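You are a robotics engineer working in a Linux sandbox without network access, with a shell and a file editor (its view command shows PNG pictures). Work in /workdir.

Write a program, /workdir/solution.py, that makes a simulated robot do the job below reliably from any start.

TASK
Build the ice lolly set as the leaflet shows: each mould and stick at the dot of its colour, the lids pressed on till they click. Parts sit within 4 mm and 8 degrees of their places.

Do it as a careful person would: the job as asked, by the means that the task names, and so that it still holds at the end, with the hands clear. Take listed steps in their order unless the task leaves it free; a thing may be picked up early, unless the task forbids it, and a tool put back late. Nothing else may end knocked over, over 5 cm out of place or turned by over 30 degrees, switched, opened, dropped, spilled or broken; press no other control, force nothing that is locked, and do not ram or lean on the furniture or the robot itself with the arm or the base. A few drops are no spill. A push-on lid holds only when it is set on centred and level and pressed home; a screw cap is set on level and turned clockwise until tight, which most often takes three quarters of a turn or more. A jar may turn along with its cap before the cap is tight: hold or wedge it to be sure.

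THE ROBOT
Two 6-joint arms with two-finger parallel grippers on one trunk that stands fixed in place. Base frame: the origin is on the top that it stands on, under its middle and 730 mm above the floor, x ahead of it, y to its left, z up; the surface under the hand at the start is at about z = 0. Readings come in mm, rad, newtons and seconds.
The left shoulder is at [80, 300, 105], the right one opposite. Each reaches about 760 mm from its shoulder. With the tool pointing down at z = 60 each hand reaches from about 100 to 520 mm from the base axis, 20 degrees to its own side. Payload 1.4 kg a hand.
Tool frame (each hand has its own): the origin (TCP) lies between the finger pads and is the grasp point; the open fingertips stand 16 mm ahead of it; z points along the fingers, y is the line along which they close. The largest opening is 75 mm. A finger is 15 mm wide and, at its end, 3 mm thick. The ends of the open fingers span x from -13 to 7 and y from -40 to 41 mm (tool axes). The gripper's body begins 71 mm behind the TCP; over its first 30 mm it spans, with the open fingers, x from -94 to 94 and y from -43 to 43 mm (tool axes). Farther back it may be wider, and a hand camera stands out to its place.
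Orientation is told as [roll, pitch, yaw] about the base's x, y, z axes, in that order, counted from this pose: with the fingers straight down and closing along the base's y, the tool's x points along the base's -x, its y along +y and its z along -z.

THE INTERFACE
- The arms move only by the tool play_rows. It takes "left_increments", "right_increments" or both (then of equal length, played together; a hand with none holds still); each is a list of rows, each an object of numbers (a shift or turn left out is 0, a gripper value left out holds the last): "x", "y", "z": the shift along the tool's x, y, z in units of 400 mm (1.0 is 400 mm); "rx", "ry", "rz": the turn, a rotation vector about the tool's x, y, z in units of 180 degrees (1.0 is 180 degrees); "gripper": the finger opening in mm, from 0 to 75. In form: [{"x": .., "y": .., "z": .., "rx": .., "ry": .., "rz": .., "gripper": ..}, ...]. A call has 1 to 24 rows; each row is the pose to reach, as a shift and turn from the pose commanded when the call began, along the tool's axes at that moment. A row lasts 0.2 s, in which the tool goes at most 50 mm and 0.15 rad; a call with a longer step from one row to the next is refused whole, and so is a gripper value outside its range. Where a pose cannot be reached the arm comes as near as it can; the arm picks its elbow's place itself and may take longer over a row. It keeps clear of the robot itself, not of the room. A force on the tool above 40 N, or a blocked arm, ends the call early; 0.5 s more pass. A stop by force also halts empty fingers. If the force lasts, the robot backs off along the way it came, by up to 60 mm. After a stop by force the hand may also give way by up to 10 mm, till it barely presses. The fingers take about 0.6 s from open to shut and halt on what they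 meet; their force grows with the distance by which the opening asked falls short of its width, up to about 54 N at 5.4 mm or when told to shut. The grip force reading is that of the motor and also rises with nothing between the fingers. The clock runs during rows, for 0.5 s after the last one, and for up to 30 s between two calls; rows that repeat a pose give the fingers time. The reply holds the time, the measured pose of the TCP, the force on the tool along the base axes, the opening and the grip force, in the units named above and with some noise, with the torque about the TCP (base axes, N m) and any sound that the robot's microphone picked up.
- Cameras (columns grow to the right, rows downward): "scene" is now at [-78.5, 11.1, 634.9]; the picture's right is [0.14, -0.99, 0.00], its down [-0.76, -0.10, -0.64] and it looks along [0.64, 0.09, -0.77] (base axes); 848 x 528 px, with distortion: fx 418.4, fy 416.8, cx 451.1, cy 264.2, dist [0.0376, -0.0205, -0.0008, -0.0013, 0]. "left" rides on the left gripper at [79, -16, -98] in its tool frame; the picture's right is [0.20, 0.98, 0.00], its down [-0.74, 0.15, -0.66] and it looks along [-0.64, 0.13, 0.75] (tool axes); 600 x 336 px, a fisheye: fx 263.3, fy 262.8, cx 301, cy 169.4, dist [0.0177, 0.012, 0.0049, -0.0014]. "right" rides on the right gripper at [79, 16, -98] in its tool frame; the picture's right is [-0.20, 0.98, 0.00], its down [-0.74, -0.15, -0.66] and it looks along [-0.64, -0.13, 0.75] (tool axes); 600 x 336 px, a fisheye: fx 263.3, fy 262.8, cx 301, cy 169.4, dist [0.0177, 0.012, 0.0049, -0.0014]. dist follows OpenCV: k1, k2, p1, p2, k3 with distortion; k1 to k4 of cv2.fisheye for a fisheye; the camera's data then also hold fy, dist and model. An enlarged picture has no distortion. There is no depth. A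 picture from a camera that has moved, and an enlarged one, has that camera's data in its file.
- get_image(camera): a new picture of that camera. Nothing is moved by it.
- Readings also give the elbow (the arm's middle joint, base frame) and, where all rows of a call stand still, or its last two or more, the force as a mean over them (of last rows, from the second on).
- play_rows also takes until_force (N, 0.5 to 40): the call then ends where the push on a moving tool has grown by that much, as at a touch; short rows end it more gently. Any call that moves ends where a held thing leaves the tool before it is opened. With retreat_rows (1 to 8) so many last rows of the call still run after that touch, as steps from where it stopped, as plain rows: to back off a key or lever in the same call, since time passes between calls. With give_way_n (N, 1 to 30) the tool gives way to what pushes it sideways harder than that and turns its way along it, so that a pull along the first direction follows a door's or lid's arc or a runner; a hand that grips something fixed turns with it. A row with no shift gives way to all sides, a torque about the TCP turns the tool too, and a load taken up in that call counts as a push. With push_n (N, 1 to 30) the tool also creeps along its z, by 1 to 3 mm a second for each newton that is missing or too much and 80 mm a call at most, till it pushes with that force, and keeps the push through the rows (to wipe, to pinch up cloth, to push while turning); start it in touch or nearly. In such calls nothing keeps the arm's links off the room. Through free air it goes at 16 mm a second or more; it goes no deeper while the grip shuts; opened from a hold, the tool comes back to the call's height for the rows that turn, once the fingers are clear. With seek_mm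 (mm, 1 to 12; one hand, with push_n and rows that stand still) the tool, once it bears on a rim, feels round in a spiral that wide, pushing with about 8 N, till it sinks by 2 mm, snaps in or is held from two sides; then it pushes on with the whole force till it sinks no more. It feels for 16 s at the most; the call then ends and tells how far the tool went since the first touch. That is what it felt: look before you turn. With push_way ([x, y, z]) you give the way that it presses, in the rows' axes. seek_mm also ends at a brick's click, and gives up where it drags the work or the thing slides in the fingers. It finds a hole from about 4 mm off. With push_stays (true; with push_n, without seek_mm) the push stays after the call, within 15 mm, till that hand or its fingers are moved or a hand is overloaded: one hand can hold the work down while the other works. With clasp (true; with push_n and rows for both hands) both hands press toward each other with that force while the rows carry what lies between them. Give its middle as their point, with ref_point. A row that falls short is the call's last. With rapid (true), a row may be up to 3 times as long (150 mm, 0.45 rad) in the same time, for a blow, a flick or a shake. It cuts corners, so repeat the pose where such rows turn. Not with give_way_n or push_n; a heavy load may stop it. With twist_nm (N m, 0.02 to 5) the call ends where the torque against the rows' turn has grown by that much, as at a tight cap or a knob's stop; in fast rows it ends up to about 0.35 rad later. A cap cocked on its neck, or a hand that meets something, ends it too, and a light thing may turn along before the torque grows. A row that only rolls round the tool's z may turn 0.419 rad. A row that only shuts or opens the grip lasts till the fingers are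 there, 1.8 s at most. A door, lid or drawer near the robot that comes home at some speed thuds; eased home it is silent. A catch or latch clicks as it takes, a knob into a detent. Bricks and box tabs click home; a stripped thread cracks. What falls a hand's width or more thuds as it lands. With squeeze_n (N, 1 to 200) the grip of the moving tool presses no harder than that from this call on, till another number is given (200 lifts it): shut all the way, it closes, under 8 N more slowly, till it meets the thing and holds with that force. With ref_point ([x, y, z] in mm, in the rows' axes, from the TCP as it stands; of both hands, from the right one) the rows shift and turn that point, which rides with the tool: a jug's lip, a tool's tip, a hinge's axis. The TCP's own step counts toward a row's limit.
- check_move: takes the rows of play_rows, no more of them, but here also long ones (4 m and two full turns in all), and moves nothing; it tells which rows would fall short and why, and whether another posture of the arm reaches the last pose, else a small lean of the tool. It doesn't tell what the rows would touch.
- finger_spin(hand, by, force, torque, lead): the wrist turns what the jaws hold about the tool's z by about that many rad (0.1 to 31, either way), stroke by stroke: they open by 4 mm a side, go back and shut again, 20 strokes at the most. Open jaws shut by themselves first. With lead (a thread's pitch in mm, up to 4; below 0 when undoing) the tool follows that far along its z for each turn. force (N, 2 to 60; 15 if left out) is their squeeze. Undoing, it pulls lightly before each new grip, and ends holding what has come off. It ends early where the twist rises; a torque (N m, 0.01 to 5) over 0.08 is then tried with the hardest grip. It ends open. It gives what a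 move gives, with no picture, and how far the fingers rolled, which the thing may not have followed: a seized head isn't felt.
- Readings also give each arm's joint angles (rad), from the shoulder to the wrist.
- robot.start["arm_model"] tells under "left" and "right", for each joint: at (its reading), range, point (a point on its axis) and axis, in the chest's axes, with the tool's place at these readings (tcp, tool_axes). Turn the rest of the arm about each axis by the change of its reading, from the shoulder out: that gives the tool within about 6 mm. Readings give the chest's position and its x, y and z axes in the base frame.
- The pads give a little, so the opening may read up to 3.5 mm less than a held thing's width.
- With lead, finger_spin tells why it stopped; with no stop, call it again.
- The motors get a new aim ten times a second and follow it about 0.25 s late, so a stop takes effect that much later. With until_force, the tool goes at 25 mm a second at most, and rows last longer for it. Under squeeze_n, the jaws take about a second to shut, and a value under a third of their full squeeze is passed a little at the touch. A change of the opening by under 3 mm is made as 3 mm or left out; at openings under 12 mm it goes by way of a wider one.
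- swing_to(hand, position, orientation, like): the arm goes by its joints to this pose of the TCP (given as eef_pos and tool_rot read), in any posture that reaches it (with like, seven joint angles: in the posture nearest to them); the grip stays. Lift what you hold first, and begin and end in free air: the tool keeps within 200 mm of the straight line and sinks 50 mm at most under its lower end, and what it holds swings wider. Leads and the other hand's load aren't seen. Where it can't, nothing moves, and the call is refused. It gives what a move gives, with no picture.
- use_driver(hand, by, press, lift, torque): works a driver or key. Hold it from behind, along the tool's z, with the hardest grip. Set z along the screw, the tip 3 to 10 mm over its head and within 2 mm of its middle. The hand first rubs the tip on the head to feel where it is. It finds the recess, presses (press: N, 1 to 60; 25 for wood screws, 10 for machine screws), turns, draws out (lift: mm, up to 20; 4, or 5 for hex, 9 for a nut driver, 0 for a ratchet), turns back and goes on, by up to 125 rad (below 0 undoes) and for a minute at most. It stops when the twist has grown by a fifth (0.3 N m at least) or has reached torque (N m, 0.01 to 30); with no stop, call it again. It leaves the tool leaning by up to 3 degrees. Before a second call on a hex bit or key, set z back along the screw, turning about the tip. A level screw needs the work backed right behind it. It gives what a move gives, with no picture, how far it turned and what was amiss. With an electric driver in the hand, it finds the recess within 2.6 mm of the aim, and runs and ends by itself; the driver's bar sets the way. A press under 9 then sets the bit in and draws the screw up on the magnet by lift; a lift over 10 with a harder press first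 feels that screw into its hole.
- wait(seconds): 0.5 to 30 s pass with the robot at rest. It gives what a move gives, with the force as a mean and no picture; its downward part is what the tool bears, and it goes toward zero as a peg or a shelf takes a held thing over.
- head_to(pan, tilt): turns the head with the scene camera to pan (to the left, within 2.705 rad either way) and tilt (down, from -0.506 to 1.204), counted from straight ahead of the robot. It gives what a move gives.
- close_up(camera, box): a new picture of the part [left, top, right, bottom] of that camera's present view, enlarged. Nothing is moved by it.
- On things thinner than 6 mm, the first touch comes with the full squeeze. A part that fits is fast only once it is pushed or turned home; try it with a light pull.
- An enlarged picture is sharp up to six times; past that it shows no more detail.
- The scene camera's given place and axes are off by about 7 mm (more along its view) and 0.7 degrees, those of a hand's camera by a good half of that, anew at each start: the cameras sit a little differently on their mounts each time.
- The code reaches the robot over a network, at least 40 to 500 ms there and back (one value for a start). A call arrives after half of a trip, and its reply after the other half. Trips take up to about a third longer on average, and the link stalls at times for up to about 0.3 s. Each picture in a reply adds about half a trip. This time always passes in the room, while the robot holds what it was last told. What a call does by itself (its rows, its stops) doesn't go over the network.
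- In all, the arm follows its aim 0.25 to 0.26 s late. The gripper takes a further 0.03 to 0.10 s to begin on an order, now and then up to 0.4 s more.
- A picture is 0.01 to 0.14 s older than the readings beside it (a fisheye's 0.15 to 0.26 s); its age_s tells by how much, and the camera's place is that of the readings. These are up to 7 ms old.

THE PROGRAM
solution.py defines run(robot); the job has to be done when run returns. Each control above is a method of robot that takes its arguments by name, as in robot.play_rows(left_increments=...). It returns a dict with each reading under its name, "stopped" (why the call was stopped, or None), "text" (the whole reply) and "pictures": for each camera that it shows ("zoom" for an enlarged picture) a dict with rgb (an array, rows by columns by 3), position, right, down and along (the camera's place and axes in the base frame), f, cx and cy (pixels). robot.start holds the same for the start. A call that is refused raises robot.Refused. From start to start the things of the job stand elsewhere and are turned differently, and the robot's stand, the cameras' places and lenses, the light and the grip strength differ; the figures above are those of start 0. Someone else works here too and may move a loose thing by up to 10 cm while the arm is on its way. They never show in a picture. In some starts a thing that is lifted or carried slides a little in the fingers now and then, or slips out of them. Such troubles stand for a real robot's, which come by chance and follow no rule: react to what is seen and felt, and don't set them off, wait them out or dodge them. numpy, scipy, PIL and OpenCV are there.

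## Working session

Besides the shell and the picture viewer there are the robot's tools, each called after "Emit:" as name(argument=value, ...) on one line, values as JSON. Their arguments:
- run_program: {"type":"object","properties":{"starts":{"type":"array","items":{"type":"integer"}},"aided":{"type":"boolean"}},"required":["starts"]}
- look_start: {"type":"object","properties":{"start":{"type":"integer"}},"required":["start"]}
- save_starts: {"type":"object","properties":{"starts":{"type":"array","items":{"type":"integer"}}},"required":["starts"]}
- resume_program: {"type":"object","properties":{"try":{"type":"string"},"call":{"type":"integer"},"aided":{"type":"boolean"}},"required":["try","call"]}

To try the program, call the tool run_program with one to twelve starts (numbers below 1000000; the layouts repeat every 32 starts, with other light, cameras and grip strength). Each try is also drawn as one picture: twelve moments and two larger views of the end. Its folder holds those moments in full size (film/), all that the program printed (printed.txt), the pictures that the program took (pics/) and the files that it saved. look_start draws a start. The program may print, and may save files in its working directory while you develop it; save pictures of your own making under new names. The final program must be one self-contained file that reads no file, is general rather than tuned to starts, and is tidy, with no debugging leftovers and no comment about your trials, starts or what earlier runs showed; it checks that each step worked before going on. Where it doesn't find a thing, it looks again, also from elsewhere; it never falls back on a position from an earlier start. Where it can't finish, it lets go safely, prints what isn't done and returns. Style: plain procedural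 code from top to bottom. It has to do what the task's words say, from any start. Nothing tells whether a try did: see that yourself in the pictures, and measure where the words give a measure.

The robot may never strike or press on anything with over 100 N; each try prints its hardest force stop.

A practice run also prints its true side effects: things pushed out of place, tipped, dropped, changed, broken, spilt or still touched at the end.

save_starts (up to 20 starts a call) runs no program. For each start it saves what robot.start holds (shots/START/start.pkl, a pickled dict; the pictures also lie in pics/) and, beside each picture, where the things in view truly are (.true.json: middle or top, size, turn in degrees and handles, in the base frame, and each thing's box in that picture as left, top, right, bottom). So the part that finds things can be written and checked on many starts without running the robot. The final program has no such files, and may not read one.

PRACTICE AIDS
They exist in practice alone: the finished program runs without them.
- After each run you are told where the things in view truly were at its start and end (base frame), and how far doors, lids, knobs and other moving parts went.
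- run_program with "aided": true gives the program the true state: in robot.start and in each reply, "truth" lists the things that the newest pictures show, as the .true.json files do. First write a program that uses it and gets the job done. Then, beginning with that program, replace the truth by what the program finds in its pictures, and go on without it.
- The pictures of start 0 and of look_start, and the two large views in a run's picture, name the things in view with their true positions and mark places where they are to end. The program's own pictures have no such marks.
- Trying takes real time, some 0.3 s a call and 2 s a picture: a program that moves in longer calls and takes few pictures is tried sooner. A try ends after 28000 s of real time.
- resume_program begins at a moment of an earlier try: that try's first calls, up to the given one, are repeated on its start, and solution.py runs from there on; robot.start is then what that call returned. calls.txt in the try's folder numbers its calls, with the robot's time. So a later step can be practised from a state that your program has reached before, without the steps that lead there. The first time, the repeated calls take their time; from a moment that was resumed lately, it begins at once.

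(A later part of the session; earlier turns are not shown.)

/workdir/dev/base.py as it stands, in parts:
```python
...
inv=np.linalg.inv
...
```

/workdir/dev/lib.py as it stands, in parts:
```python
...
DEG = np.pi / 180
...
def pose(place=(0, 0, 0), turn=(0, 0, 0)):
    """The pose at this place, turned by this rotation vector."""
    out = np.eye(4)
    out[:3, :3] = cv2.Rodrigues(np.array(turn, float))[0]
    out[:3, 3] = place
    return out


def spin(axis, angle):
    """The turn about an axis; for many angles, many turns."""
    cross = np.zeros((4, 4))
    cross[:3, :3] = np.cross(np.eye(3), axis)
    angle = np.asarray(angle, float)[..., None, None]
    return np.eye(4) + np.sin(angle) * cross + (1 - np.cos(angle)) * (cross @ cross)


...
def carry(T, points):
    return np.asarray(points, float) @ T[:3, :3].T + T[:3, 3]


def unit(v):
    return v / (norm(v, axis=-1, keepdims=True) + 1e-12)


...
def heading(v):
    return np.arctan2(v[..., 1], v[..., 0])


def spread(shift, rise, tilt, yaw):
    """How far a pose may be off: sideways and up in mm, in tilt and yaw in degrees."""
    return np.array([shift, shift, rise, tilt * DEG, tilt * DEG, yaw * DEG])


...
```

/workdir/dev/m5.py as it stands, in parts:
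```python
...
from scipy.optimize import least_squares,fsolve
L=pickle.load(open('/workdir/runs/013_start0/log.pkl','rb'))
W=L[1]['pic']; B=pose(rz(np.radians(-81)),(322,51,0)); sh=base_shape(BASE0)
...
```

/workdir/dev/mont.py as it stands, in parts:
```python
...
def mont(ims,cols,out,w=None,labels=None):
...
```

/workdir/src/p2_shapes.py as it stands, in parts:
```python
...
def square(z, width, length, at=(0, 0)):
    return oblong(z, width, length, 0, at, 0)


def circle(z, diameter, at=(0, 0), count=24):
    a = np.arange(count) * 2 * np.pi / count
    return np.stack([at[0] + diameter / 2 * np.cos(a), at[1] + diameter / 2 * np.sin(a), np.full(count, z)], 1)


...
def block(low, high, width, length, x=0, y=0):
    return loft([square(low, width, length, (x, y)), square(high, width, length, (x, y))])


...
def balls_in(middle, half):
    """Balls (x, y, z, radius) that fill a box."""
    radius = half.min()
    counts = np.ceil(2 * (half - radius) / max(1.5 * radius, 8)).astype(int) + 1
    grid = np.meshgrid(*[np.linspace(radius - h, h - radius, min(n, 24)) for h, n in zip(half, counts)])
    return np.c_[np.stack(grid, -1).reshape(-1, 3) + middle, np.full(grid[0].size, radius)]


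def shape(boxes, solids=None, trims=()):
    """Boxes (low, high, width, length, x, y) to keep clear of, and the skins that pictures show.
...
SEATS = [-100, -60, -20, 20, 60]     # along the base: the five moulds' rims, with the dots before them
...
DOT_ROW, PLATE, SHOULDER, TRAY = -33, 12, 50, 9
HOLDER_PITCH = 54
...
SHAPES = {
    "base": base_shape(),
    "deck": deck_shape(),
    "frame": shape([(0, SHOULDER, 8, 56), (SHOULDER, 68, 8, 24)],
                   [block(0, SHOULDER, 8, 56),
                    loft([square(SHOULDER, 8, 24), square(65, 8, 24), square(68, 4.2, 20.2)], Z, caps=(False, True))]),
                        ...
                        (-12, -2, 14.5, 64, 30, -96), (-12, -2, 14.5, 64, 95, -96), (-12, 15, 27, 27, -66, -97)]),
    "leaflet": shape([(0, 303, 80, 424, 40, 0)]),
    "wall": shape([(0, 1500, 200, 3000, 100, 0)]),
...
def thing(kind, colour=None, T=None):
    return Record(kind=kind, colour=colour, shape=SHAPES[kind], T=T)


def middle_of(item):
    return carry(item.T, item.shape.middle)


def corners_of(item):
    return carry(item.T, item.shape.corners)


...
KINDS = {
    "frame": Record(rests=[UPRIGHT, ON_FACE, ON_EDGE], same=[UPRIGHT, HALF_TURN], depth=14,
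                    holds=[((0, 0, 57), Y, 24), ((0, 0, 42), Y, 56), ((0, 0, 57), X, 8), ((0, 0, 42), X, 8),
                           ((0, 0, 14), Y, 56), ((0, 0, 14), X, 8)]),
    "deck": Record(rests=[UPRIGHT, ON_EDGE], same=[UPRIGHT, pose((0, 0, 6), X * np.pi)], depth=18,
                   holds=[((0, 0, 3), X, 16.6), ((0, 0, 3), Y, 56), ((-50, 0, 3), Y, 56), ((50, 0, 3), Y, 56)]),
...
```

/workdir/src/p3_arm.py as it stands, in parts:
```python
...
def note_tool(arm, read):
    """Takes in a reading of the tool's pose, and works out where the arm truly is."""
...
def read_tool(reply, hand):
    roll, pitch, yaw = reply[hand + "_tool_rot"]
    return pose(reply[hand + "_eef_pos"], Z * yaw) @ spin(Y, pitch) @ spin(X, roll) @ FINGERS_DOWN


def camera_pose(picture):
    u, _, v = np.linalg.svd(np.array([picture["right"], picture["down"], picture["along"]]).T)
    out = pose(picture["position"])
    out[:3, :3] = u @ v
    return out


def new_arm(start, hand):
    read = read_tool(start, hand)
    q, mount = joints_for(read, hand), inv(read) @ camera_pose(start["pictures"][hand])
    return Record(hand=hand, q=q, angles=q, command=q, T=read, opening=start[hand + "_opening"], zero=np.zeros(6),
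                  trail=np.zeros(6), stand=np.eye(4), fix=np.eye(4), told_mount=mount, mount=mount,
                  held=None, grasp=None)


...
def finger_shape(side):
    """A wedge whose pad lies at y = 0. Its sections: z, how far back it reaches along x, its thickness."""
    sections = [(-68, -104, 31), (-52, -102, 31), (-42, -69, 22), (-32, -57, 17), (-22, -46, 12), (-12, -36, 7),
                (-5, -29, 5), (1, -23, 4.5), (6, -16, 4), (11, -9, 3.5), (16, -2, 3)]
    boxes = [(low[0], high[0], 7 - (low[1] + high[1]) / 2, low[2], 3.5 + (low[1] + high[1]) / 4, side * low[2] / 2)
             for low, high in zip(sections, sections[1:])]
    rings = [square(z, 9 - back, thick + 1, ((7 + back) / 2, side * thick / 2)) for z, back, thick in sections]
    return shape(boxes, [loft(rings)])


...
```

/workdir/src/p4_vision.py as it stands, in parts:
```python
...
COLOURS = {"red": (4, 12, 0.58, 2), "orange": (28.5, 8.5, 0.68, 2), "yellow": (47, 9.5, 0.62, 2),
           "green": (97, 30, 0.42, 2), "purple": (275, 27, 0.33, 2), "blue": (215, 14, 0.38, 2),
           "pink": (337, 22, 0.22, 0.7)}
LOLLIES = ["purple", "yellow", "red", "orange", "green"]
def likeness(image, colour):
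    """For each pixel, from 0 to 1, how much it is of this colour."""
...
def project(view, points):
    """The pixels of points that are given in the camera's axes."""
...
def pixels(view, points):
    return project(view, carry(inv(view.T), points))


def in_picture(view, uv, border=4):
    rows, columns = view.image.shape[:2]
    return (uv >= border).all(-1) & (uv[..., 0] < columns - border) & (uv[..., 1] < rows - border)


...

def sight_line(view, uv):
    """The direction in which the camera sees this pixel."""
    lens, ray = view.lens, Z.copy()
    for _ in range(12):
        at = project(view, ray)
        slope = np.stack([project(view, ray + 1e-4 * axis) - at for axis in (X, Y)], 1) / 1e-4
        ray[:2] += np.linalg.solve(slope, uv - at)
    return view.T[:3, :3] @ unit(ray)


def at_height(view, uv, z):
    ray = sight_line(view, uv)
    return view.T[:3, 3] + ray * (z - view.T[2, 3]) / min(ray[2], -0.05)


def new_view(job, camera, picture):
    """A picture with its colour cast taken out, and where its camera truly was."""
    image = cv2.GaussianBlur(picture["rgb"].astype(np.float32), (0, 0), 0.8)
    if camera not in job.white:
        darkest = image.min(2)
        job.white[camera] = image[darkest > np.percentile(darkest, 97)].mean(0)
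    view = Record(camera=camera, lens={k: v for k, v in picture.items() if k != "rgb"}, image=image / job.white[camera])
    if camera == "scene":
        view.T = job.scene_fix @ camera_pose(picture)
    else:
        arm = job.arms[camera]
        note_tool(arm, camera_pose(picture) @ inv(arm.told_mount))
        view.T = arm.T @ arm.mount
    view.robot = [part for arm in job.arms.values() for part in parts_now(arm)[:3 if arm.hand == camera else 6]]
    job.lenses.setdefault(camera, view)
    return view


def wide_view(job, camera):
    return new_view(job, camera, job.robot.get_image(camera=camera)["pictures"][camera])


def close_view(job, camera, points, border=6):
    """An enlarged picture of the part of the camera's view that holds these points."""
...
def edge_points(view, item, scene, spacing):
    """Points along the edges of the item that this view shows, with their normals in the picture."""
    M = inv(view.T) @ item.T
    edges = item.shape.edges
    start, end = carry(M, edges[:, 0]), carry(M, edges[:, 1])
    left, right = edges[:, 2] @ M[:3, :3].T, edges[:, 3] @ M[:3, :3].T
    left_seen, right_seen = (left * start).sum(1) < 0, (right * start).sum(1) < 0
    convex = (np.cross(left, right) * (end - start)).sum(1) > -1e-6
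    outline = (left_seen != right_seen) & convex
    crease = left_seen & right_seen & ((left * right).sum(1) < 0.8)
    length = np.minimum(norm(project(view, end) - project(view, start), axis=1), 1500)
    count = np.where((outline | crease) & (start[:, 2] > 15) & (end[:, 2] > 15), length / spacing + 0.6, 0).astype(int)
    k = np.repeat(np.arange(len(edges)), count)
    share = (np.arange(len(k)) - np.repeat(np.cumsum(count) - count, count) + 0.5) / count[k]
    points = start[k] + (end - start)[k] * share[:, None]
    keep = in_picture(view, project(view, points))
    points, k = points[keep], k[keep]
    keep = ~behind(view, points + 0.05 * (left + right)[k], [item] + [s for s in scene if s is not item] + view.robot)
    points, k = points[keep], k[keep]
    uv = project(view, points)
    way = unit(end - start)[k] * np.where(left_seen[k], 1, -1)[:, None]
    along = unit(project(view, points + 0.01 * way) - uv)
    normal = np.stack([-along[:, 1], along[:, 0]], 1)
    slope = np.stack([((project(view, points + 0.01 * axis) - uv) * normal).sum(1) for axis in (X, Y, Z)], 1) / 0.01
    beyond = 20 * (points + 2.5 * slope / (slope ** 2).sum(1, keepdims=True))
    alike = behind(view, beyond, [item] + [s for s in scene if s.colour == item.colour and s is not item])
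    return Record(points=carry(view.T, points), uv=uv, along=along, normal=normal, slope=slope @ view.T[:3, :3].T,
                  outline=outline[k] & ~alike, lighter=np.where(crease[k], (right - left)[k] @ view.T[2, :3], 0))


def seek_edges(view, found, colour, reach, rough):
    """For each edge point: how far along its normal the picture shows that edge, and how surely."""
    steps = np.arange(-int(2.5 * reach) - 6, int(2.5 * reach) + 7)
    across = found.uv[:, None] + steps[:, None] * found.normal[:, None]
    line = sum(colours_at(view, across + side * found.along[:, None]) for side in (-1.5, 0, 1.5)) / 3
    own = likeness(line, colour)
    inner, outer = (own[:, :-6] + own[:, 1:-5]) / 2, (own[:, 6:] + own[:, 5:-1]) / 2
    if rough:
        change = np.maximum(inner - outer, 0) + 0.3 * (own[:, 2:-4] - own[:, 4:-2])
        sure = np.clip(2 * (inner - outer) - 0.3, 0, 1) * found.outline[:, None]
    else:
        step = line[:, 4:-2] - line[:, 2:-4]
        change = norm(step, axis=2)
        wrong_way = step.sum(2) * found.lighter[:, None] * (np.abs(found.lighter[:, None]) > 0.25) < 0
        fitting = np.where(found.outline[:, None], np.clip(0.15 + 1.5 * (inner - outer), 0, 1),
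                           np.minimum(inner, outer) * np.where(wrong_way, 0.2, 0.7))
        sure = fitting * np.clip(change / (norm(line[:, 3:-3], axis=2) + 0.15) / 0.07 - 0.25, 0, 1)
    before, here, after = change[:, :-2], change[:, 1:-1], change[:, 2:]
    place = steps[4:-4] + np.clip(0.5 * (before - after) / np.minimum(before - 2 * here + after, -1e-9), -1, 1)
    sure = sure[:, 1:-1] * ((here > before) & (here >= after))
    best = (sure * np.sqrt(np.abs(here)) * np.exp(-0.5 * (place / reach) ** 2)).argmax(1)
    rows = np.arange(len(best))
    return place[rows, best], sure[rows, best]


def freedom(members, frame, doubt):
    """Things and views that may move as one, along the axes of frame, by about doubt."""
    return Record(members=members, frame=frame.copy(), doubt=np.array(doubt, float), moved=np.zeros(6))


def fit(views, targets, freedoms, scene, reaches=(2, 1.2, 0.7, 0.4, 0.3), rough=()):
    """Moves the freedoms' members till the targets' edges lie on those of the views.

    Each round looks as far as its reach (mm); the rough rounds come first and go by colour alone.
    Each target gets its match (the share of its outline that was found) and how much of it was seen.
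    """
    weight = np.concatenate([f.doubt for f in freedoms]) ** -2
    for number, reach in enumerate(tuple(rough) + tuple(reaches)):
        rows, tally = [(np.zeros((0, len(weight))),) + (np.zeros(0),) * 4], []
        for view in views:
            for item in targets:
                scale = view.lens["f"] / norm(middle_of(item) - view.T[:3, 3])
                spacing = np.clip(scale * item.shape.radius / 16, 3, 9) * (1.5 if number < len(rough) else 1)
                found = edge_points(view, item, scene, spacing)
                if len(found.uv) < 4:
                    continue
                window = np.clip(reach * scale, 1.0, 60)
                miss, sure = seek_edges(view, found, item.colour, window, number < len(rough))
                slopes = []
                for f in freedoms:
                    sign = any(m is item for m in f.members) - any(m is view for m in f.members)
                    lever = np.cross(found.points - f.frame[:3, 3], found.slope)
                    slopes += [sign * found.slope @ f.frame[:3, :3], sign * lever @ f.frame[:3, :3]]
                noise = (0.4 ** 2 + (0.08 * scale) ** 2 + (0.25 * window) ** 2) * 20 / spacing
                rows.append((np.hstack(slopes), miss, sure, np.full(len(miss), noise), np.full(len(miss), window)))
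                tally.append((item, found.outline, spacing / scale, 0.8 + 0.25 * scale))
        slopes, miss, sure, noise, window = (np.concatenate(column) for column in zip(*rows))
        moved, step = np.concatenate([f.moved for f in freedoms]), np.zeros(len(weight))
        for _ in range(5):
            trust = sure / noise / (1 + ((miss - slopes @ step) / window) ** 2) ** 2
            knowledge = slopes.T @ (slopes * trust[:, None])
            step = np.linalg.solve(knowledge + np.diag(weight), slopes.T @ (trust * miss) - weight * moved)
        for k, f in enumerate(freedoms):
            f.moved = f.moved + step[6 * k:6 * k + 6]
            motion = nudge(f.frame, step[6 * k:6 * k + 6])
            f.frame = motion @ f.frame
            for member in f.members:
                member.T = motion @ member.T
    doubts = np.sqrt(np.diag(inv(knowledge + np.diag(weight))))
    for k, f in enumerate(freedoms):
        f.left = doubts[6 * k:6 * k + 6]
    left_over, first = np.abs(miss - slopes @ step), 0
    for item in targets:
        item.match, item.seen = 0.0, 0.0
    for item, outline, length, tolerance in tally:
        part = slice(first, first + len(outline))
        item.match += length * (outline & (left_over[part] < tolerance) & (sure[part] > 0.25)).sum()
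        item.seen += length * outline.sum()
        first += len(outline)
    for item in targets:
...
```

```bash
cd /workdir; python3 - <<'E'
s=open('src/p3_arm.py').read()
s=s.replace('''    sections = [(-68, -104, 31), (-52, -102, 31), (-42, -69, 22), (-32, -57, 17), (-22, -46, 12), (-12, -36, 7),
                (-5, -29, 5), (1, -23, 4.5), (6, -16, 4), (11, -9, 3.5), (16, -2, 3)]''','''    sections = [(-68, -104, 31), (-44, -88, 24), (-26, -51, 14), (-12, -36, 7), (-3, -27, 5), (5, -17, 4),
                (11, -9, 3.5), (16, -2, 3)]''')
open('src/p3_arm.py','w').write(s)
s=open('src/p2_shapes.py').read()
s=s.replace("max(1.5 * radius, 8)","max(1.6 * radius, 9)")
s=s.replace('''"leaflet": shape([(0, 303, 80, 424, 40, 0)]),''','''"leaflet": shape([(0, 303, 80, 424, 40, 0)], [block(0, 300, 2, 420, 1, 0)]),''')
open('src/p2_shapes.py','w').write(s)
s=open('src/p4_vision.py').read()
a=s.index('def sight_line'); b=s.index('def new_view')
s=s[:a]+'''def sight_line(view, uv):
    """The direction in which the camera sees a pixel, or each of many."""
    flat = np.zeros(np.shape(uv))
    for _ in range(8):
        angle = norm(flat, axis=-1, keepdims=True) * (view.lens.get("model") == "fisheye")
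        ray = np.concatenate([flat * np.sinc(angle / np.pi), np.cos(angle)], -1)
        flat = flat + (uv - project(view, ray)) / view.lens["f"]
    return unit(ray) @ view.T[:3, :3].T


def at_height(view, uv, z):
    ray = sight_line(view, uv)
    return view.T[:3, 3] + ray * (z - view.T[2, 3]) / np.minimum(ray[..., 2:], -0.05)


def pixels_per_mm(view, point):
    return view.lens["f"] / norm(point - view.T[:3, 3])


'''+s[b:]
s=s.replace("scale = view.lens[\"f\"] / norm(middle_of(item) - view.T[:3, 3])","scale = pixels_per_mm(view, middle_of(item))")
a=s.index("    left_over, first = ")
s=s[:a]+'''    hit, first = (np.abs(miss - slopes @ step) < tolerance) & (sure > 0.25), 0
    for item in targets:
        item.match = item.seen = item.support = 0.0
    for item, outline, length in tally:
        own, first = hit[first:first + len(outline)], first + len(outline)
        item.match += length * (outline & own).sum()
        item.seen += length * outline.sum()
        item.support += length * (own.sum() - (outline & ~own).sum())
    for item in targets:
        item.match /= max(item.seen, 10)


'''
s=s.replace("tally.append((item, found.outline, spacing / scale, 0.8 + 0.25 * scale))","tally.append((item, found.outline, spacing / scale))")
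s=s.replace("rows.append((np.hstack(slopes), miss, sure, np.full(len(miss), noise), np.full(len(miss), window)))","rows.append((np.hstack(slopes), miss, sure, *np.outer([noise, window, 0.8 + 0.3 * scale], miss * 0 + 1)))")
s=s.replace("(np.zeros(0),) * 4]","(np.zeros(0),) * 5]").replace("slopes, miss, sure, noise, window = (np","slopes, miss, sure, noise, window, tolerance = (np")
s=s.replace("Each target gets its match (the share of its outline that was found) and how much of it was seen.","Each target gets the length of its outline in view (seen), the share of it that was found (match),\n    and the length of all its edges found less that of the outline missed (support).")
s=s.replace("    doubts = np.sqrt(np.diag(inv(knowledge + np.diag(weight))))\n    for k, f in enumerate(freedoms):\n        f.left = doubts[6 * k:6 * k + 6]\n","")
open('src/p4_vision.py','w').write(s)
E
cat > src/p5_survey.py <<'E'
# ---------------------------------------------------------------- finding things

WANTED = ({"blue": ["deck", "frame", "frame"]} | {colour: ["mould", "stick"] for colour in LOLLIES}
          | {"pink": ["filler"], "white": ["lid"] * 5})


def everything(job):
    return job.fixtures + [job.base] + job.parts


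def outlines(view, item):
    """The convex pieces of the item's silhouette."""
    lumps = [carry(inv(view.T) @ item.T, lump) for lump in item.shape.lumps]
    return [cv2.convexHull(project(view, lump).astype(np.float32))[:, 0] for lump in lumps if lump[:, 2].min() > 10]


def painted(pieces, size, scale=1.0, corner=0):
    canvas = np.zeros(size, np.uint8)
    for piece in pieces:
        cv2.fillConvexPoly(canvas, np.int32(16 * np.clip((piece + 0.5) * scale - 0.5 - corner, -9999, 9999)), 1, shift=4)
    return canvas


def covered(view, things, size, scale=1.0):
    return painted([piece for item in things for piece in outlines(view, item)], size, scale)


def evidence(view, colour, known, place, grain=1.6):
    """A map with pixels of about grain mm: 1 where the colour shows and no known thing explains it,
    -1 where it does not show, 0 where something may hide it. Also the map's scale."""
    scale = min(1.0, 1 / (grain * pixels_per_mm(view, place)))
    image = cv2.resize(view.image, None, fx=scale, fy=scale, interpolation=cv2.INTER_AREA)
    own = likeness(image, colour)
    if colour == "white":
        window = np.ones((int(45 * scale * pixels_per_mm(view, place)) | 1,) * 2)
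        own = np.clip((own - np.maximum(cv2.morphologyEx(own, cv2.MORPH_OPEN, window), 0.4)) / 0.25, 0, 1)
    hidden = covered(view, [item for item in known if item.colour] + view.robot, own.shape, scale)
    alike = [item for item in known if item.colour == colour] + view.robot * (colour == "white")
    explained = cv2.dilate(covered(view, alike, own.shape, scale), np.ones((3, 3)))
    other = np.max([likeness(image, name) for name in COLOURS if name != colour], 0)
    against = (1 - own) * (1 - np.maximum(0.9 * hidden, 0.6 * other))
    return ((own - against) * (1 - explained)).astype(np.float32), scale


def blobs(view, mask, height, least, most=np.inf):
    """The mask's patches of a fitting area (mm2), the largest first: each as its middle and corners at this height."""
    _, _, stats, middles = cv2.connectedComponentsWithStats(mask.astype(np.uint8))
    found = []
    for (left, top, width, rows, area), middle in zip(stats[1:], middles[1:]):
        if area >= 4:
            points = at_height(view, np.vstack([middle, (left, top) + np.mgrid[:2, :2].reshape(2, 4).T * (width, rows)]), height)
            found.append((area / pixels_per_mm(view, points[0]) ** 2, points))
    return [points for area, points in sorted(found, key=lambda pair: -pair[0]) if least < area < most]


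def row_of_dots(view):
    """The colours and places of five dots in an even row, or None."""
    spots = [(colour, points[0]) for colour in LOLLIES
             for points in blobs(view, likeness(view.image, colour) > 0.4, PLATE, 12, 260)]
    places = np.array([place for _, place in spots]).reshape(-1, 3)
    rows = []
    for first, last in zip(*np.nonzero(np.abs(norm(places[:, None] - places, axis=2) - 160) < 35)):
        gaps = norm(np.linspace(places[first], places[last], 5)[:, None] - places, axis=2)
        colours = [spots[k][0] for k in gaps.argmin(1)]
        if len(set(colours)) == 5 and gaps.min(1).max() < 5:
            rows.append((gaps.min(1).max(), colours, places[gaps.argmin(1)]))
    return min(rows, key=lambda row: row[0])[1:] if rows else None


def base_under(places):
    """The pose of the base whose dots, from the first seat to the last, lie at these places."""
    T = pose(places.mean(0), Z * heading(places[-1] - places[0]))
    return T @ pose((-np.mean(SEATS), -DOT_ROW, -PLATE))


def base_by_dots(job, view):
    found = row_of_dots(view)
    if found is None or job.dots not in (found[0], found[0][::-1]):
        return None
    return base_under(found[1] if found[0] == job.dots else found[1][::-1])


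def find_base(job):
    """Finds the base and the order of its dots; as it lies level on the table, it puts the scene camera right."""
    wide = wide_view(job, "scene")
    job.scene_T = wide.T
    found = row_of_dots(wide)
    if found is None:
        return False
    view = close_view(job, "scene", carry(base_under(found[1]), SHAPES["base"].corners * (1.15, 1.8, 1)))
    told, trials = view.T, []
    for way in (1, -1):
        base, view.T = thing("base", "white", base_under(found[1][::way])), told
        fit([view], [base], [freedom([base], base.T, spread(20, 0.01, 0.002, 3)),
                             freedom([view], told, spread(5, 6, 0.5, 0.5))], [], rough=(6, 4, 2))
        trials.append((base.support, found[0][::way], base, view.T))
    _, job.dots, job.base, job.scene_T = max(trials, key=lambda trial: trial[0])
    job.scene_fix = job.scene_T @ inv(told) @ job.scene_fix
    return job.base.match > 0.4


def find_room(job, view):
    """The walls and the leaflet, from the line along which the table's wood ends."""
    hue, saturation, _ = np.moveaxis(cv2.cvtColor(view.image, cv2.COLOR_RGB2HSV), -1, 0)
    wood = ((np.abs(hue - 25) < 22) & (saturation > 0.24)).astype(np.uint8)
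    wood = cv2.morphologyEx(wood, cv2.MORPH_OPEN, np.ones((9, 5)))
    columns = np.flatnonzero(wood.any(0))
    rows = wood.argmax(0)[columns]
    free = covered(view, view.robot, wood.shape)[rows, columns] == 0
    feet = at_height(view, np.c_[columns, rows - 0.5][free], 0)
    feet = rest = feet[norm(feet, axis=1) < 1100]
    job.fixtures = [thing("table", T=pose()), thing("post", T=pose())]
    ways = spin(Z, np.arange(-120, 120, 0.25) * DEG)[:, :3, 0]
    while len(rest) > 40:
        votes = np.array([np.bincount((np.clip(rest @ way, 0, 1200) / 3).astype(int), minlength=401) for way in ways])
        votes = (votes[:, 1:] + votes[:, :-1])[:, 100:]
        k, step = np.unravel_index(votes.argmax(), votes.shape)
        if votes.max() < 30:
            break
        beyond = rest @ ways[k] - 3 * (step + 101)
        line, rest = rest[np.abs(beyond) <= 3.01], rest[np.abs(beyond) > 12]
        T = pose(line.mean(0), Z * heading(ways[k]))
        if (carry(inv(T), feet)[:, 0] > 60).sum() < 25:
            job.fixtures.append(thing("wall", T=T))
        else:
            middle = np.percentile(carry(inv(T), line)[:, 1], (3, 97)).mean()
            leaflet = thing("leaflet", "white", T @ pose(Y * middle, Y * 30 * DEG))
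            fit([view], [leaflet], [freedom([leaflet], T, (2, 30, 1, 0.003, 0.1, 0.01))], [], (4, 2), (25, 15, 8))
            job.fixtures += [leaflet] * (leaflet.match > 0.3)


def find_trays(job):
    """Each tray lies where the things that it holds show it to be."""
    feet = np.array([item.T[:3, 3] for item in job.parts if item.kind == "stick" and item.T[2, 2] > 0.95])
    trials = []
    for a, b in np.ndindex(len(feet), len(feet)):
        for k in range(-2, 3) if feet[b, 0] - feet[a, 0] > 80 else ():
            T = pose((*feet[a, :2], TRAY), Z * heading(feet[b] - feet[a])) @ pose(X * HOLDER_PITCH * k)
            holders = carry(T, np.outer(np.arange(-2, 3) * HOLDER_PITCH, X))
            trials.append((np.minimum(norm((holders[:, None] - feet)[..., :2], axis=2).min(1), 10).sum(), T))
    if trials:
        job.fixtures.append(thing("stick tray", T=min(trials, key=lambda trial: trial[0])[1]))
    for deck in job.parts:
        if deck.kind == "deck" and middle_of(deck)[2] > 15:
            job.fixtures.append(thing("deck tray", T=pose((*middle_of(deck)[:2], 21), Z * heading(deck.T[:3, 0]))))


def resting(kind, colour, rest, yaw, place):
    """A thing that rests this way on a level face, its middle above this place."""
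    item = thing(kind, colour, spin(Z, yaw) @ rest)
    item.T = pose(place - (*middle_of(item)[:2], corners_of(item)[:, 2].min())) @ item.T
    return item


def guesses(view, colour, kinds, known, place, floor):
    """Things of these kinds that might rest near the place, each where its silhouette explains most."""
    weights, scale = evidence(view, colour, known, place)
    weights = np.pad(weights, 30)
    found = []
    for kind in kinds:
        for number, rest in enumerate(KINDS[kind].rests):
            trials = []
            for yaw in np.linspace(0, 2 * np.pi, 96 if kind == "deck" else 24, endpoint=False):
                item = resting(kind, colour, rest, yaw, Z * floor)
                height = middle_of(item)[2]
                item.T = pose(at_height(view, pixels(view, place), height) - Z * height) @ item.T
                pieces = outlines(view, item)
                if not pieces:
                    continue
                corner = np.floor(np.vstack(pieces).min(0) * scale) - 1
                size = np.int32(np.vstack(pieces).max(0) * scale - corner)[::-1] + 2
                if (size > weights.shape).any():
                    continue
                scores = cv2.matchTemplate(weights, np.float32(painted(pieces, size, scale, corner)), cv2.TM_CCORR)
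                _, score, _, best = cv2.minMaxLoc(scores)
                moved = pixels(view, middle_of(item)) + (best - corner - 30) / scale
                item.T = pose(at_height(view, moved, height) - middle_of(item)) @ item.T
                trials.append((score, item))
            trials.sort(key=lambda trial: -trial[0])
            for score, item in trials:
                if not any(alike_poses(kind, item.T, other.T, 12, 25 * DEG) for _, other in found if other.kind == kind):
                    found.append((score, item))
    found.sort(key=lambda trial: -trial[0])
    return [item for score, item in found[:8] if score > max(0.7 * found[0][0], 25)]


def alike_poses(kind, A, B, distance, angle):
    """Whether a thing of this kind would look much the same at both poses."""
    middle, same = SHAPES[kind].middle, np.array(KINDS[kind].same)
    cosine = (np.einsum("ab,kab->k", (inv(B) @ A)[:3, :3], same[:, :3, :3]).max() - 1) / 2
    return norm(carry(A, middle) - carry(B, middle)) < distance and cosine > np.cos(angle)


def upright_frame(item):
    return pose(middle_of(item))


def identify(job, view, colour, kinds, place):
    """The thing of one of these kinds that the view shows near the place, or None."""
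    known = everything(job)
    for floor, tilt in ((5, 3), (5, 15), (60, 15)):
        trials = guesses(view, colour, kinds, known, place, floor)
        for item in trials:
            fit([view], [item], [freedom([item], upright_frame(item), spread(15, 8 + tilt, tilt, 12))], known,
                (2, 1.2, 0.7, 0.4), (8, 5, 3))
        best = max(trials, key=lambda item: item.support, default=None)
        if best is None or (best.match > 0.65 and best.seen > 1.8 * best.shape.radius):
            return best
    return None


def missing(job, colour):
    kinds = list(WANTED[colour])
    for item in job.parts:
        if item.colour == colour:
            kinds.remove(item.kind)
    return kinds


def on_table(job, place):
    """Whether the place is within the arms' reach and this side of the walls and the leaflet."""
    solid = [item for item in job.fixtures if item.kind in ("wall", "leaflet")]
    return norm(np.abs(place[:2]) - (60, 300)) < 750 and clearance(np.r_[place, 0][None], solid) > -25


def survey(job, camera):
    """Looks for the parts that are not yet known."""
    wide, zooms = wide_view(job, camera), []
    middle = at_height(wide, np.array(wide.image.shape[1::-1]) / 2, 0)
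    for colour in list(WANTED) * 2:
        tried = []
        while missing(job, colour):
            weights, _ = evidence(wide, colour, everything(job), middle, grain=0.01)
            patches = [points for points in blobs(wide, weights > 0.3, 25, 90, 30000) if on_table(job, points[0])
                       and all(norm(points[0] - place) > 10 for place in tried)]
            if not patches or len(tried) > 5:
                break
            place = patches[0][0]
            around = place + (patches[0][1:] - place) + 22 * unit(patches[0][1:] - place)
            view = next((zoom for zoom in zooms if in_picture(zoom, pixels(zoom, around)).all()), None)
            if view is None:
                view = close_view(job, camera, around)
                zooms.append(view)
            item = identify(job, view, colour, sorted(set(missing(job, colour))), place)
            if item is None:
                tried.append(place)
            else:
                job.parts.append(item)


E
cat > src/p6_motion.py <<'E'
# ---------------------------------------------------------------- keeping clear

def ball_gaps(balls, things, most=40.0):
    """How far each ball (x, y, z, radius) is from the nearest of the things."""
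    flat = balls.reshape(-1, 4).astype(np.float32)
    gaps = np.full(len(flat), most, np.float32)
    for item in things:
        M = inv(item.T).astype(np.float32)
        local = flat[:, :3] @ M[:3, :3].T + M[:3, 3]
        outside = np.abs(local - np.float32(item.shape.middle)) - np.float32(item.shape.half)
        near = np.flatnonzero(np.maximum(np.maximum(outside[:, 0], outside[:, 1]), outside[:, 2]) - flat[:, 3] < gaps)
        local, least = local[near].T, gaps[near] + flat[near, 3]
        for middle, half in zip(np.float32(item.shape.box_middles), np.float32(item.shape.box_halves)):
            outside = np.abs(local - middle[:, None]) - half[:, None]
            least = np.minimum(least, norm(np.maximum(outside, 0), axis=0) + np.minimum(outside.max(0), 0))
        gaps[near] = least - flat[near, 3]
    return gaps.reshape(balls.shape[:-1])


def clearance(balls, things, most=40.0):
    return ball_gaps(balls, things, most).min(-1)


E
cat > dev/emu.py <<'E'
import pickle,numpy as np,cv2,sys,time,os,json
os.system('cat /workdir/src/p*.py > /workdir/dev/lib.py') if not os.environ.get('NOBUILD') else 0
import lib as S, mont
np.set_printoptions(precision=1,suppress=True,linewidth=170)
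class Emu:
    def __init__(s,run):
        s.L=pickle.load(open(run+'/log.pkl','rb')); s.start=s.L[0]['start']; s.wide=s.L[1]['pic']; s.tiles=[l['pic'] for l in s.L[4:]]; s.n=0
    def get_image(s,camera): return dict(pictures={camera:s.wide})
    def close_up(s,camera,box):
        s.n+=1; v=S.Record(lens=s.wide,T=np.eye(4)); r=S.sight_line(v,np.array([box[:2],box[2:]],float)); r=r[:,:2]/r[:,2:]
        f=min(848/(r[1,0]-r[0,0]),527/(r[1,1]-r[0,1])); c=np.array([424,263.5])-f*r.mean(0)
        u,w=np.meshgrid(np.arange(848.),np.arange(527.)); P=np.stack([(u-c[0])/f,(w-c[1])/f,u*0+1],-1)
        uv=S.project(v,P).astype(np.float32); out=ref=cv2.remap(s.wide['rgb'],uv[...,0],uv[...,1],cv2.INTER_CUBIC); best=np.zeros(u.shape)
        for t in s.tiles:
            uv=S.project(S.Record(lens=t),P).astype(np.float32); m=np.minimum(np.minimum(uv[...,0],846-uv[...,0]),np.minimum(uv[...,1],525-uv[...,1]))
            if (m>best).any():
                im=cv2.remap(t['rgb'],uv[...,0],uv[...,1],cv2.INTER_CUBIC); g=ref[m>0].mean()/im[m>0].mean()
                out=np.where((m>best)[...,None],np.clip(im*g,0,255),out); best=np.maximum(m,best)
        return dict(pictures=dict(zoom=dict({k:s.wide[k] for k in('position','right','down','along')},rgb=out.astype(np.uint8),f=f,cx=c[0],cy=c[1])))
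def newjob(e):
    job=S.Record(robot=e,arms={h:S.new_arm(e.start,h) for h in S.SIDE},white={},lenses={},scene_fix=np.eye(4),parts=[],fixtures=[])
    for h,a in job.arms.items(): S.note_tool(a,S.read_tool(e.L[1]['r'],h))
    return job
def overlay(view,things,scale=1,scene=None):
    im=cv2.resize((255*np.clip(view.image/np.percentile(view.image,99.5),0,1)**.75).astype(np.uint8)[...,::-1],None,fx=scale,fy=scale,interpolation=cv2.INTER_CUBIC)
    for t in things:
        if len(t.shape.edges): P=S.edge_points(view,t,scene or things,3).uv
        else:
            for o in S.outlines(view,t) if t.kind not in('wall','table','post') else []: cv2.polylines(im,[np.int32(o*scale)],True,(255,255,0),1)
            P=S.pixels(view,S.carry(t.T,np.outer(np.arange(-600,600,10),S.Y))) if t.kind=='wall' else []
        for u,v in P: cv2.circle(im,(int(((u+.5)*scale-.5)*16),int(((v+.5)*scale-.5)*16)),10,(0,0,255),-1,cv2.LINE_AA,4)
    return im
def tilt(t): return np.degrees(np.arccos(np.clip(t.T[2,2],-1,1)))
def say(t): return f"{t.colour} {t.kind} {S.middle_of(t)} yaw {np.degrees(S.heading(t.T[:3,1]))-90:.0f} tilt {tilt(t):.0f} m {getattr(t,'match',0):.2f} seen {getattr(t,'seen',0):.0f}"
E
cat > dev/s1.py <<'E'
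from emu import *
for run in sys.argv[1:]:
    e=Emu(run); job=newjob(e); t=time.time()
    print(S.find_base(job),job.dots,say(job.base))
    w=S.wide_view(job,'scene'); S.find_room(job,w); print(time.time()-t,[(f.kind,f.T[:3,3]) for f in job.fixtures[2:]])
    S.survey(job,'scene'); S.find_trays(job); print(time.time()-t,e.n)
    for p in job.parts: print(say(p))
    cv2.imwrite('/workdir/tmp/a.png',overlay(w,S.everything(job)+w.robot,2))
E
cd dev; export OMP_NUM_THREADS=1 OPENBLAS_NUM_THREADS=1; python3 s1.py ../runs/013_start0
```

```text
True ['green', 'orange', 'red', 'yellow', 'purple'] white base [381.4  58.   13. ] yaw -81 tilt 0 m 0.96 seen 699Traceback (most recent call last):
  File "/workdir/dev/s1.py", line 5, in <module>
    w=S.wide_view(job,'scene'); S.find_room(job,w); print(time.time()-t,[(f.kind,f.T[:3,3]) for f in job.fixtures[2:]])
                                ~~~~~~~~~~~^^^^^^^
  File "/workdir/dev/lib.py", line 784, in find_room
    job.fixtures += [leaflet] * (leaflet.match > 0.3)
                    ~~~~~~~~~~^~~~~~~~~~~~~~~~~~~~~~~
TypeError: can't multiply sequence by non-int of type 'numpy.bool'
```

```bash
cd /workdir/dev; export OMP_NUM_THREADS=1 OPENBLAS_NUM_THREADS=1; python3 - <<'E'
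s=open('../src/p5_survey.py').read()
s=s.replace("            job.fixtures += [leaflet] * (leaflet.match > 0.3)\n","            if leaflet.match > 0.3:\n                job.fixtures.append(leaflet)\n")
open('../src/p5_survey.py','w').write(s)
from emu import *
e=Emu('../runs/013_start0'); job=newjob(e); w=S.wide_view(job,'scene'); print(S.row_of_dots(w)); print(w.T)
of=S.fit
def f(*a,**k):
    of(*a,**k); print([x.moved*[1,1,1,57,57,57] for x in a[2]],a[1][0].match,a[1][0].support)
S.fit=f
S.find_base(job)
E
```

```text
(['purple', 'yellow', 'red', 'orange', 'green'], array([[294.9, -17.7,  12. ],
       [288.6,  20.8,  12. ],
       [282.1,  60.1,  12. ],
       [275.2,  99.5,  12. ],
       [269.1, 138. ,  12. ]]))
[[  0.   -0.8   0.6 -79.5]
 [ -1.   -0.    0.    0. ]
 [  0.   -0.6  -0.8 632.6]
 [  0.    0.    0.    1. ]]
[array([-2.8,  7.3, -0. , -0. ,  0. , -0.1]), array([-0.2, -0.6, -0.1, -0.6, -0. ,  0. ])] 0.1783783783783784 -409.38682346533585
[array([-1.6, 64.7,  0. , -0. , -0. , -0.1]), array([ 1.3, 21.1, 23.5,  5.2, -0.9,  0.7])] 0.9620253164556963 2309.8210180223687
```

```bash
cd /workdir/dev; export OMP_NUM_THREADS=1 OPENBLAS_NUM_THREADS=1; python3 - <<'E'
from emu import *
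e=Emu('../runs/013_start0'); job=newjob(e)
of=S.fit; ims=[]
def f(v,t,fr,sc,reaches=(2, 1.2, 0.7, 0.4, 0.3),rough=()):
    ims.append(overlay(v[0],t)); of(v,t,fr,sc,(),rough); print([x.moved*[1,1,1,57,57,57] for x in fr]);  of(v,t,fr,sc,reaches); ims.append(overlay(v[0],t)); print([x.moved*[1,1,1,57,57,57] for x in fr])
S.fit=f
S.find_base(job); mont.mont(ims[2:],2,'../tmp/a.png')
E
```

```text
[array([-2.7, -0.8, -0. ,  0. ,  0. , -0.3]), array([-0.2,  0. , -0.1,  0. , -0.1,  0.1])]
[array([-2.8,  7.3, -0. , -0. ,  0. , -0.1]), array([-0.2, -0.6, -0.1, -0.6, -0. ,  0. ])]
[array([-2.9, 55. ,  0. , -0. , -0. , -0.1]), array([ 1. , 13.8, 15.5,  4.2, -0.8,  0.7])]
[array([-1.6, 64.7,  0. , -0. , -0. , -0.1]), array([ 1.3, 21.1, 23.5,  5.2, -0.9,  0.7])]
```

View /workdir/tmp/a.png

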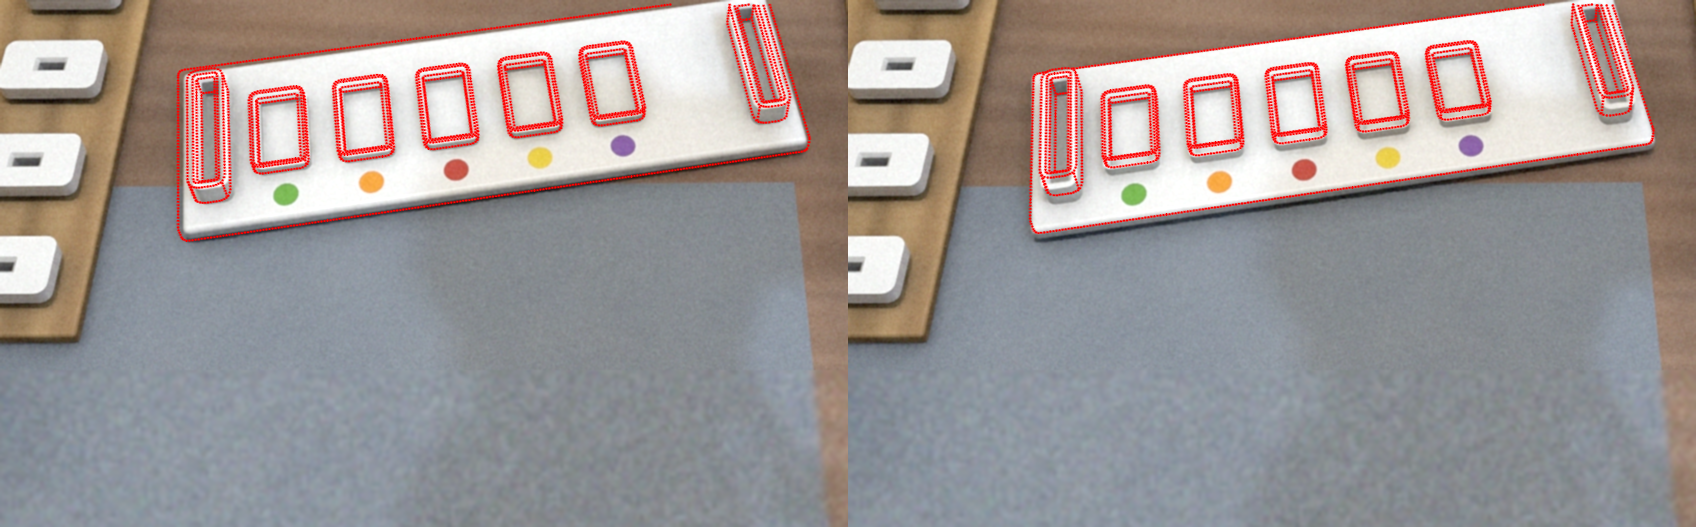

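```bash
cd /workdir/dev; export OMP_NUM_THREADS=1 OPENBLAS_NUM_THREADS=1; python3 - <<'E'
s=open('../src/p4_vision.py').read()
s=s.replace('''    return Record(points=carry(view.T, points), uv=uv, along=along, normal=normal, slope=slope @ view.T[:3, :3].T,
                  outline=outline[k] & ~alike, lighter=np.where(crease[k], (right - left)[k] @ view.T[2, :3], 0))
''','''    outline, lighter = outline[k] & ~alike, np.where(crease[k], (right - left)[k] @ view.T[2, :3], 0)
    border = outline * 1.0
    if item.colour == "white":     # only its upper faces look white
        upper = np.where(left_seen[:, None], left, right)[k] @ view.T[2, :3] > 0.3
        border = border * upper - np.sign(lighter) * (np.abs(lighter) > 0.7) * convex[k]
    return Record(points=carry(view.T, points), uv=uv, along=along, normal=normal, slope=slope @ view.T[:3, :3].T,
                  outline=outline, lighter=lighter, border=border)
''')
s=s.replace('''    """Points along the edges of the item that this view shows, with their normals in the picture."""''','''    """Points along the edges of the item that this view shows, with their normals in the picture.

    At a border (1) the item's colour ends along the normal, or begins (-1).
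    """''')
a=s.index("    if rough:\n        change"); b=s.index("    before, here, after")
s=s[:a]+'''    ending = (inner - outer) * found.border[:, None]
    if rough:
        change = np.maximum(ending, 0) + 0.3 * (own[:, 2:-4] - own[:, 4:-2]) * found.border[:, None]
        sure = np.clip(2.5 * ending - 0.3, 0, 1)
    else:
        step = line[:, 4:-2] - line[:, 2:-4]
        change = norm(step, axis=2)
        wrong_way = step.sum(2) * found.lighter[:, None] * (np.abs(found.lighter[:, None]) > 0.25) < 0
        within = np.clip(np.minimum(inner, outer) * (3 if colour == "white" else 1), 0, 1) * np.where(wrong_way, 0.2, 0.7)
        fitting = np.where(found.outline[:, None], np.clip(0.15 + 1.5 * (inner - outer), 0, 1),
                           np.maximum(within, np.minimum(2 * ending, 1)))
        sure = fitting * np.clip(change / (norm(line[:, 3:-3], axis=2) + 0.15) / 0.07 - 0.25, 0, 1)
'''+s[b:]
s=s.replace("noise = (0.4 ** 2 + (0.08 * scale) ** 2 + (0.25 * window) ** 2) * 20 / spacing","noise = (0.4 ** 2 + (0.08 * scale) ** 2 + (0.4 * window) ** 2) * 20 / spacing")
s=s.replace("tally.append((item, found.outline, spacing / scale))","tally.append((item, found.border != 0, spacing / scale))")
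open('../src/p4_vision.py','w').write(s)
s=open('../src/p5_survey.py').read()
s=s.replace('''    view = close_view(job, "scene", carry(base_under(found[1]), SHAPES["base"].corners * (1.15, 1.8, 1)))
''','''    view = close_view(job, "scene", carry(base_under(found[1]), square(0, 345, 170, (-20, DOT_ROW))))
''')
s=s.replace('''        fit([view], [base], [freedom([base], base.T, spread(20, 0.01, 0.002, 3)),
                             freedom([view], told, spread(5, 6, 0.5, 0.5))], [], rough=(6, 4, 2))
        trials.append((base.support, found[0][::way], base, view.T))
''','''        marks = dots_on(base, found[0][::way])
        fit([view], [base] + marks, [freedom([base] + marks, base.T, spread(20, 0.01, 0.002, 3)),
                                     freedom([view], told, spread(5, 6, 0.5, 0.5))], [], (3, 2, 1.5, 1, 0.7, 0.4, 0.3))
        trials.append((base.support, found[0][::way], base, view.T))
''')
s=s.replace('''def base_by_dots(''','''def dots_on(base, colours):
    return [thing("dot", colour, base.T @ pose((x, DOT_ROW, PLATE + 0.1))) for colour, x in zip(colours, SEATS)]


def base_by_dots(''')
open('../src/p5_survey.py','w').write(s)
E
python3 s1.py ../runs/013_start0
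```

```text
True ['green', 'orange', 'red', 'yellow', 'purple'] white base [324.9  50.5  13. ] yaw -81 tilt 0 m 0.98 seen 942
0.45693016052246094 [('wall', array([ 711.5, -134.6,    0. ])), ('leaflet', array([504.8,  51. ,   3.1])), ('wall', array([372.7, 545.9,   0. ]))]
61.115957498550415 21
```

View /workdir/tmp/a.png

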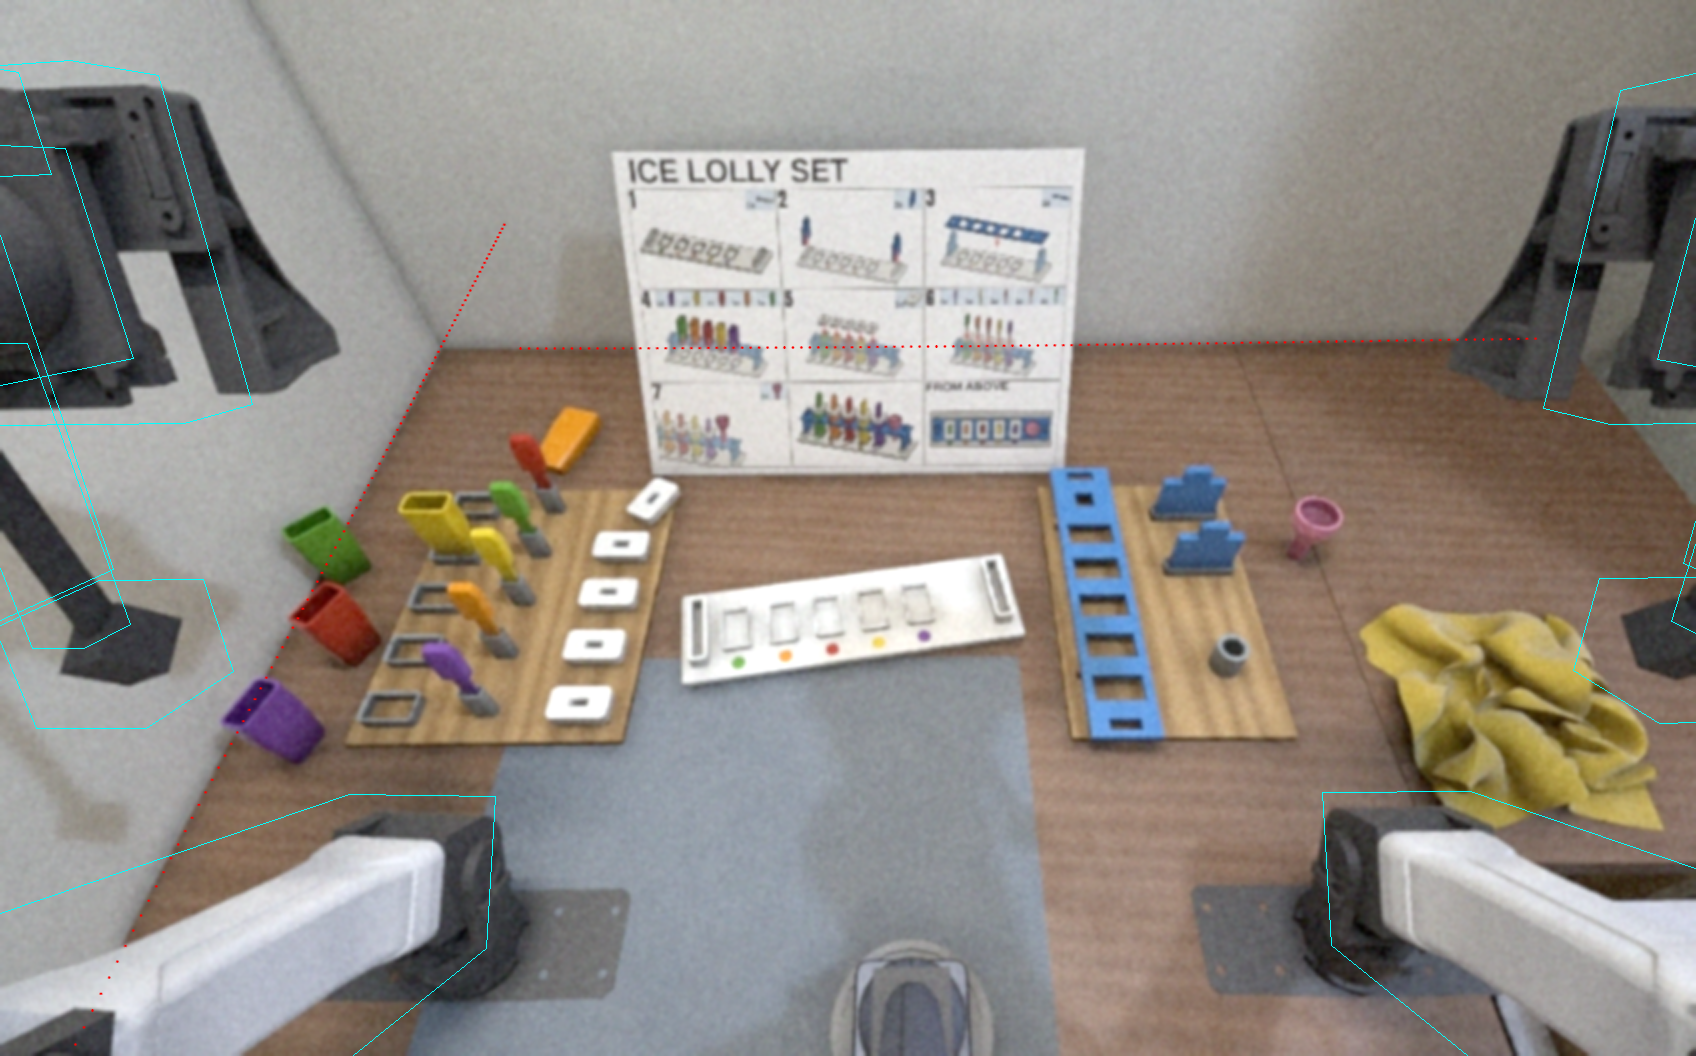

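```bash
cd /workdir/dev; export OMP_NUM_THREADS=1 OPENBLAS_NUM_THREADS=1; python3 - <<'E'
s=open('../src/p5_survey.py').read()
s=s.replace('''    job.fixtures = [thing("table", T=pose()), thing("post", T=pose())]
''','').replace('job.fixtures.append(thing("wall", T=T))','job.room.append(thing("wall", T=T))')
s=s.replace('''solid = [item for item in job.fixtures if item.kind in ("wall", "leaflet")]''','''solid = [item for item in job.room + job.fixtures if item.kind in ("wall", "leaflet")]''')
open('../src/p5_survey.py','w').write(s)
s=open('emu.py').read()
s=s.replace("fixtures=[])","fixtures=[],room=[S.thing('table',T=np.eye(4)),S.thing('post',T=np.eye(4))])").replace("scene or things,3)","[x for x in scene or things if x.kind not in('wall','table','post')],3)")
open('emu.py','w').write(s)
E
sed -i 's/S.everything(job)+w.robot,2/S.everything(job)+job.room,2/; s/job.fixtures\[2:\]/job.room[2:]+job.fixtures/' s1.py; python3 s1.py ../runs/013_start0
```

```text
True ['green', 'orange', 'red', 'yellow', 'purple'] white base [324.9  50.5  13. ] yaw -81 tilt 0 m 0.98 seen 942
0.45008015632629395 [('wall', array([ 711.5, -134.6,    0. ])), ('wall', array([372.7, 545.9,   0. ])), ('leaflet', array([504.8,  51. ,   3.1]))]
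25.73330521583557 20
blue deck [ 350.2 -173.8   14.7] yaw 1 tilt 2 m 0.86 seen 1412
blue frame [ 386.7 -273.6   30.7] yaw -181 tilt 4 m 0.78 seen 213
blue frame [ 453.  -273.1   31.3] yaw -182 tilt 5 m 0.78 seen 216
yellow mould [411.4 431.   30.9] yaw 3 tilt 4 m 0.73 seen 247
red mould [299.5 475.9  33.6] yaw 68 tilt 0 m 0.75 seen 263
orange mould [543.4 357.3   8.8] yaw -16 tilt 86 m 0.78 seen 252
green mould [384.8 519.9  32.7] yaw 46 tilt 0 m 0.88 seen 269
pink filler [ 396.8 -364.7   31.4] yaw 1 tilt 0 m 0.88 seen 212
white lid [233.  263.9  19.6] yaw -0 tilt 0 m 1.00 seen 160
white lid [286.9 264.1  19.4] yaw 0 tilt 0 m 1.00 seen 155
white lid [340.6 264.2  19.4] yaw 0 tilt 0 m 1.00 seen 149
white lid [394.9 264.7  18.8] yaw 0 tilt 0 m 1.00 seen 146
white lid [449.8 245.6  19.7] yaw 63 tilt 0 m 1.00 seen 139
```

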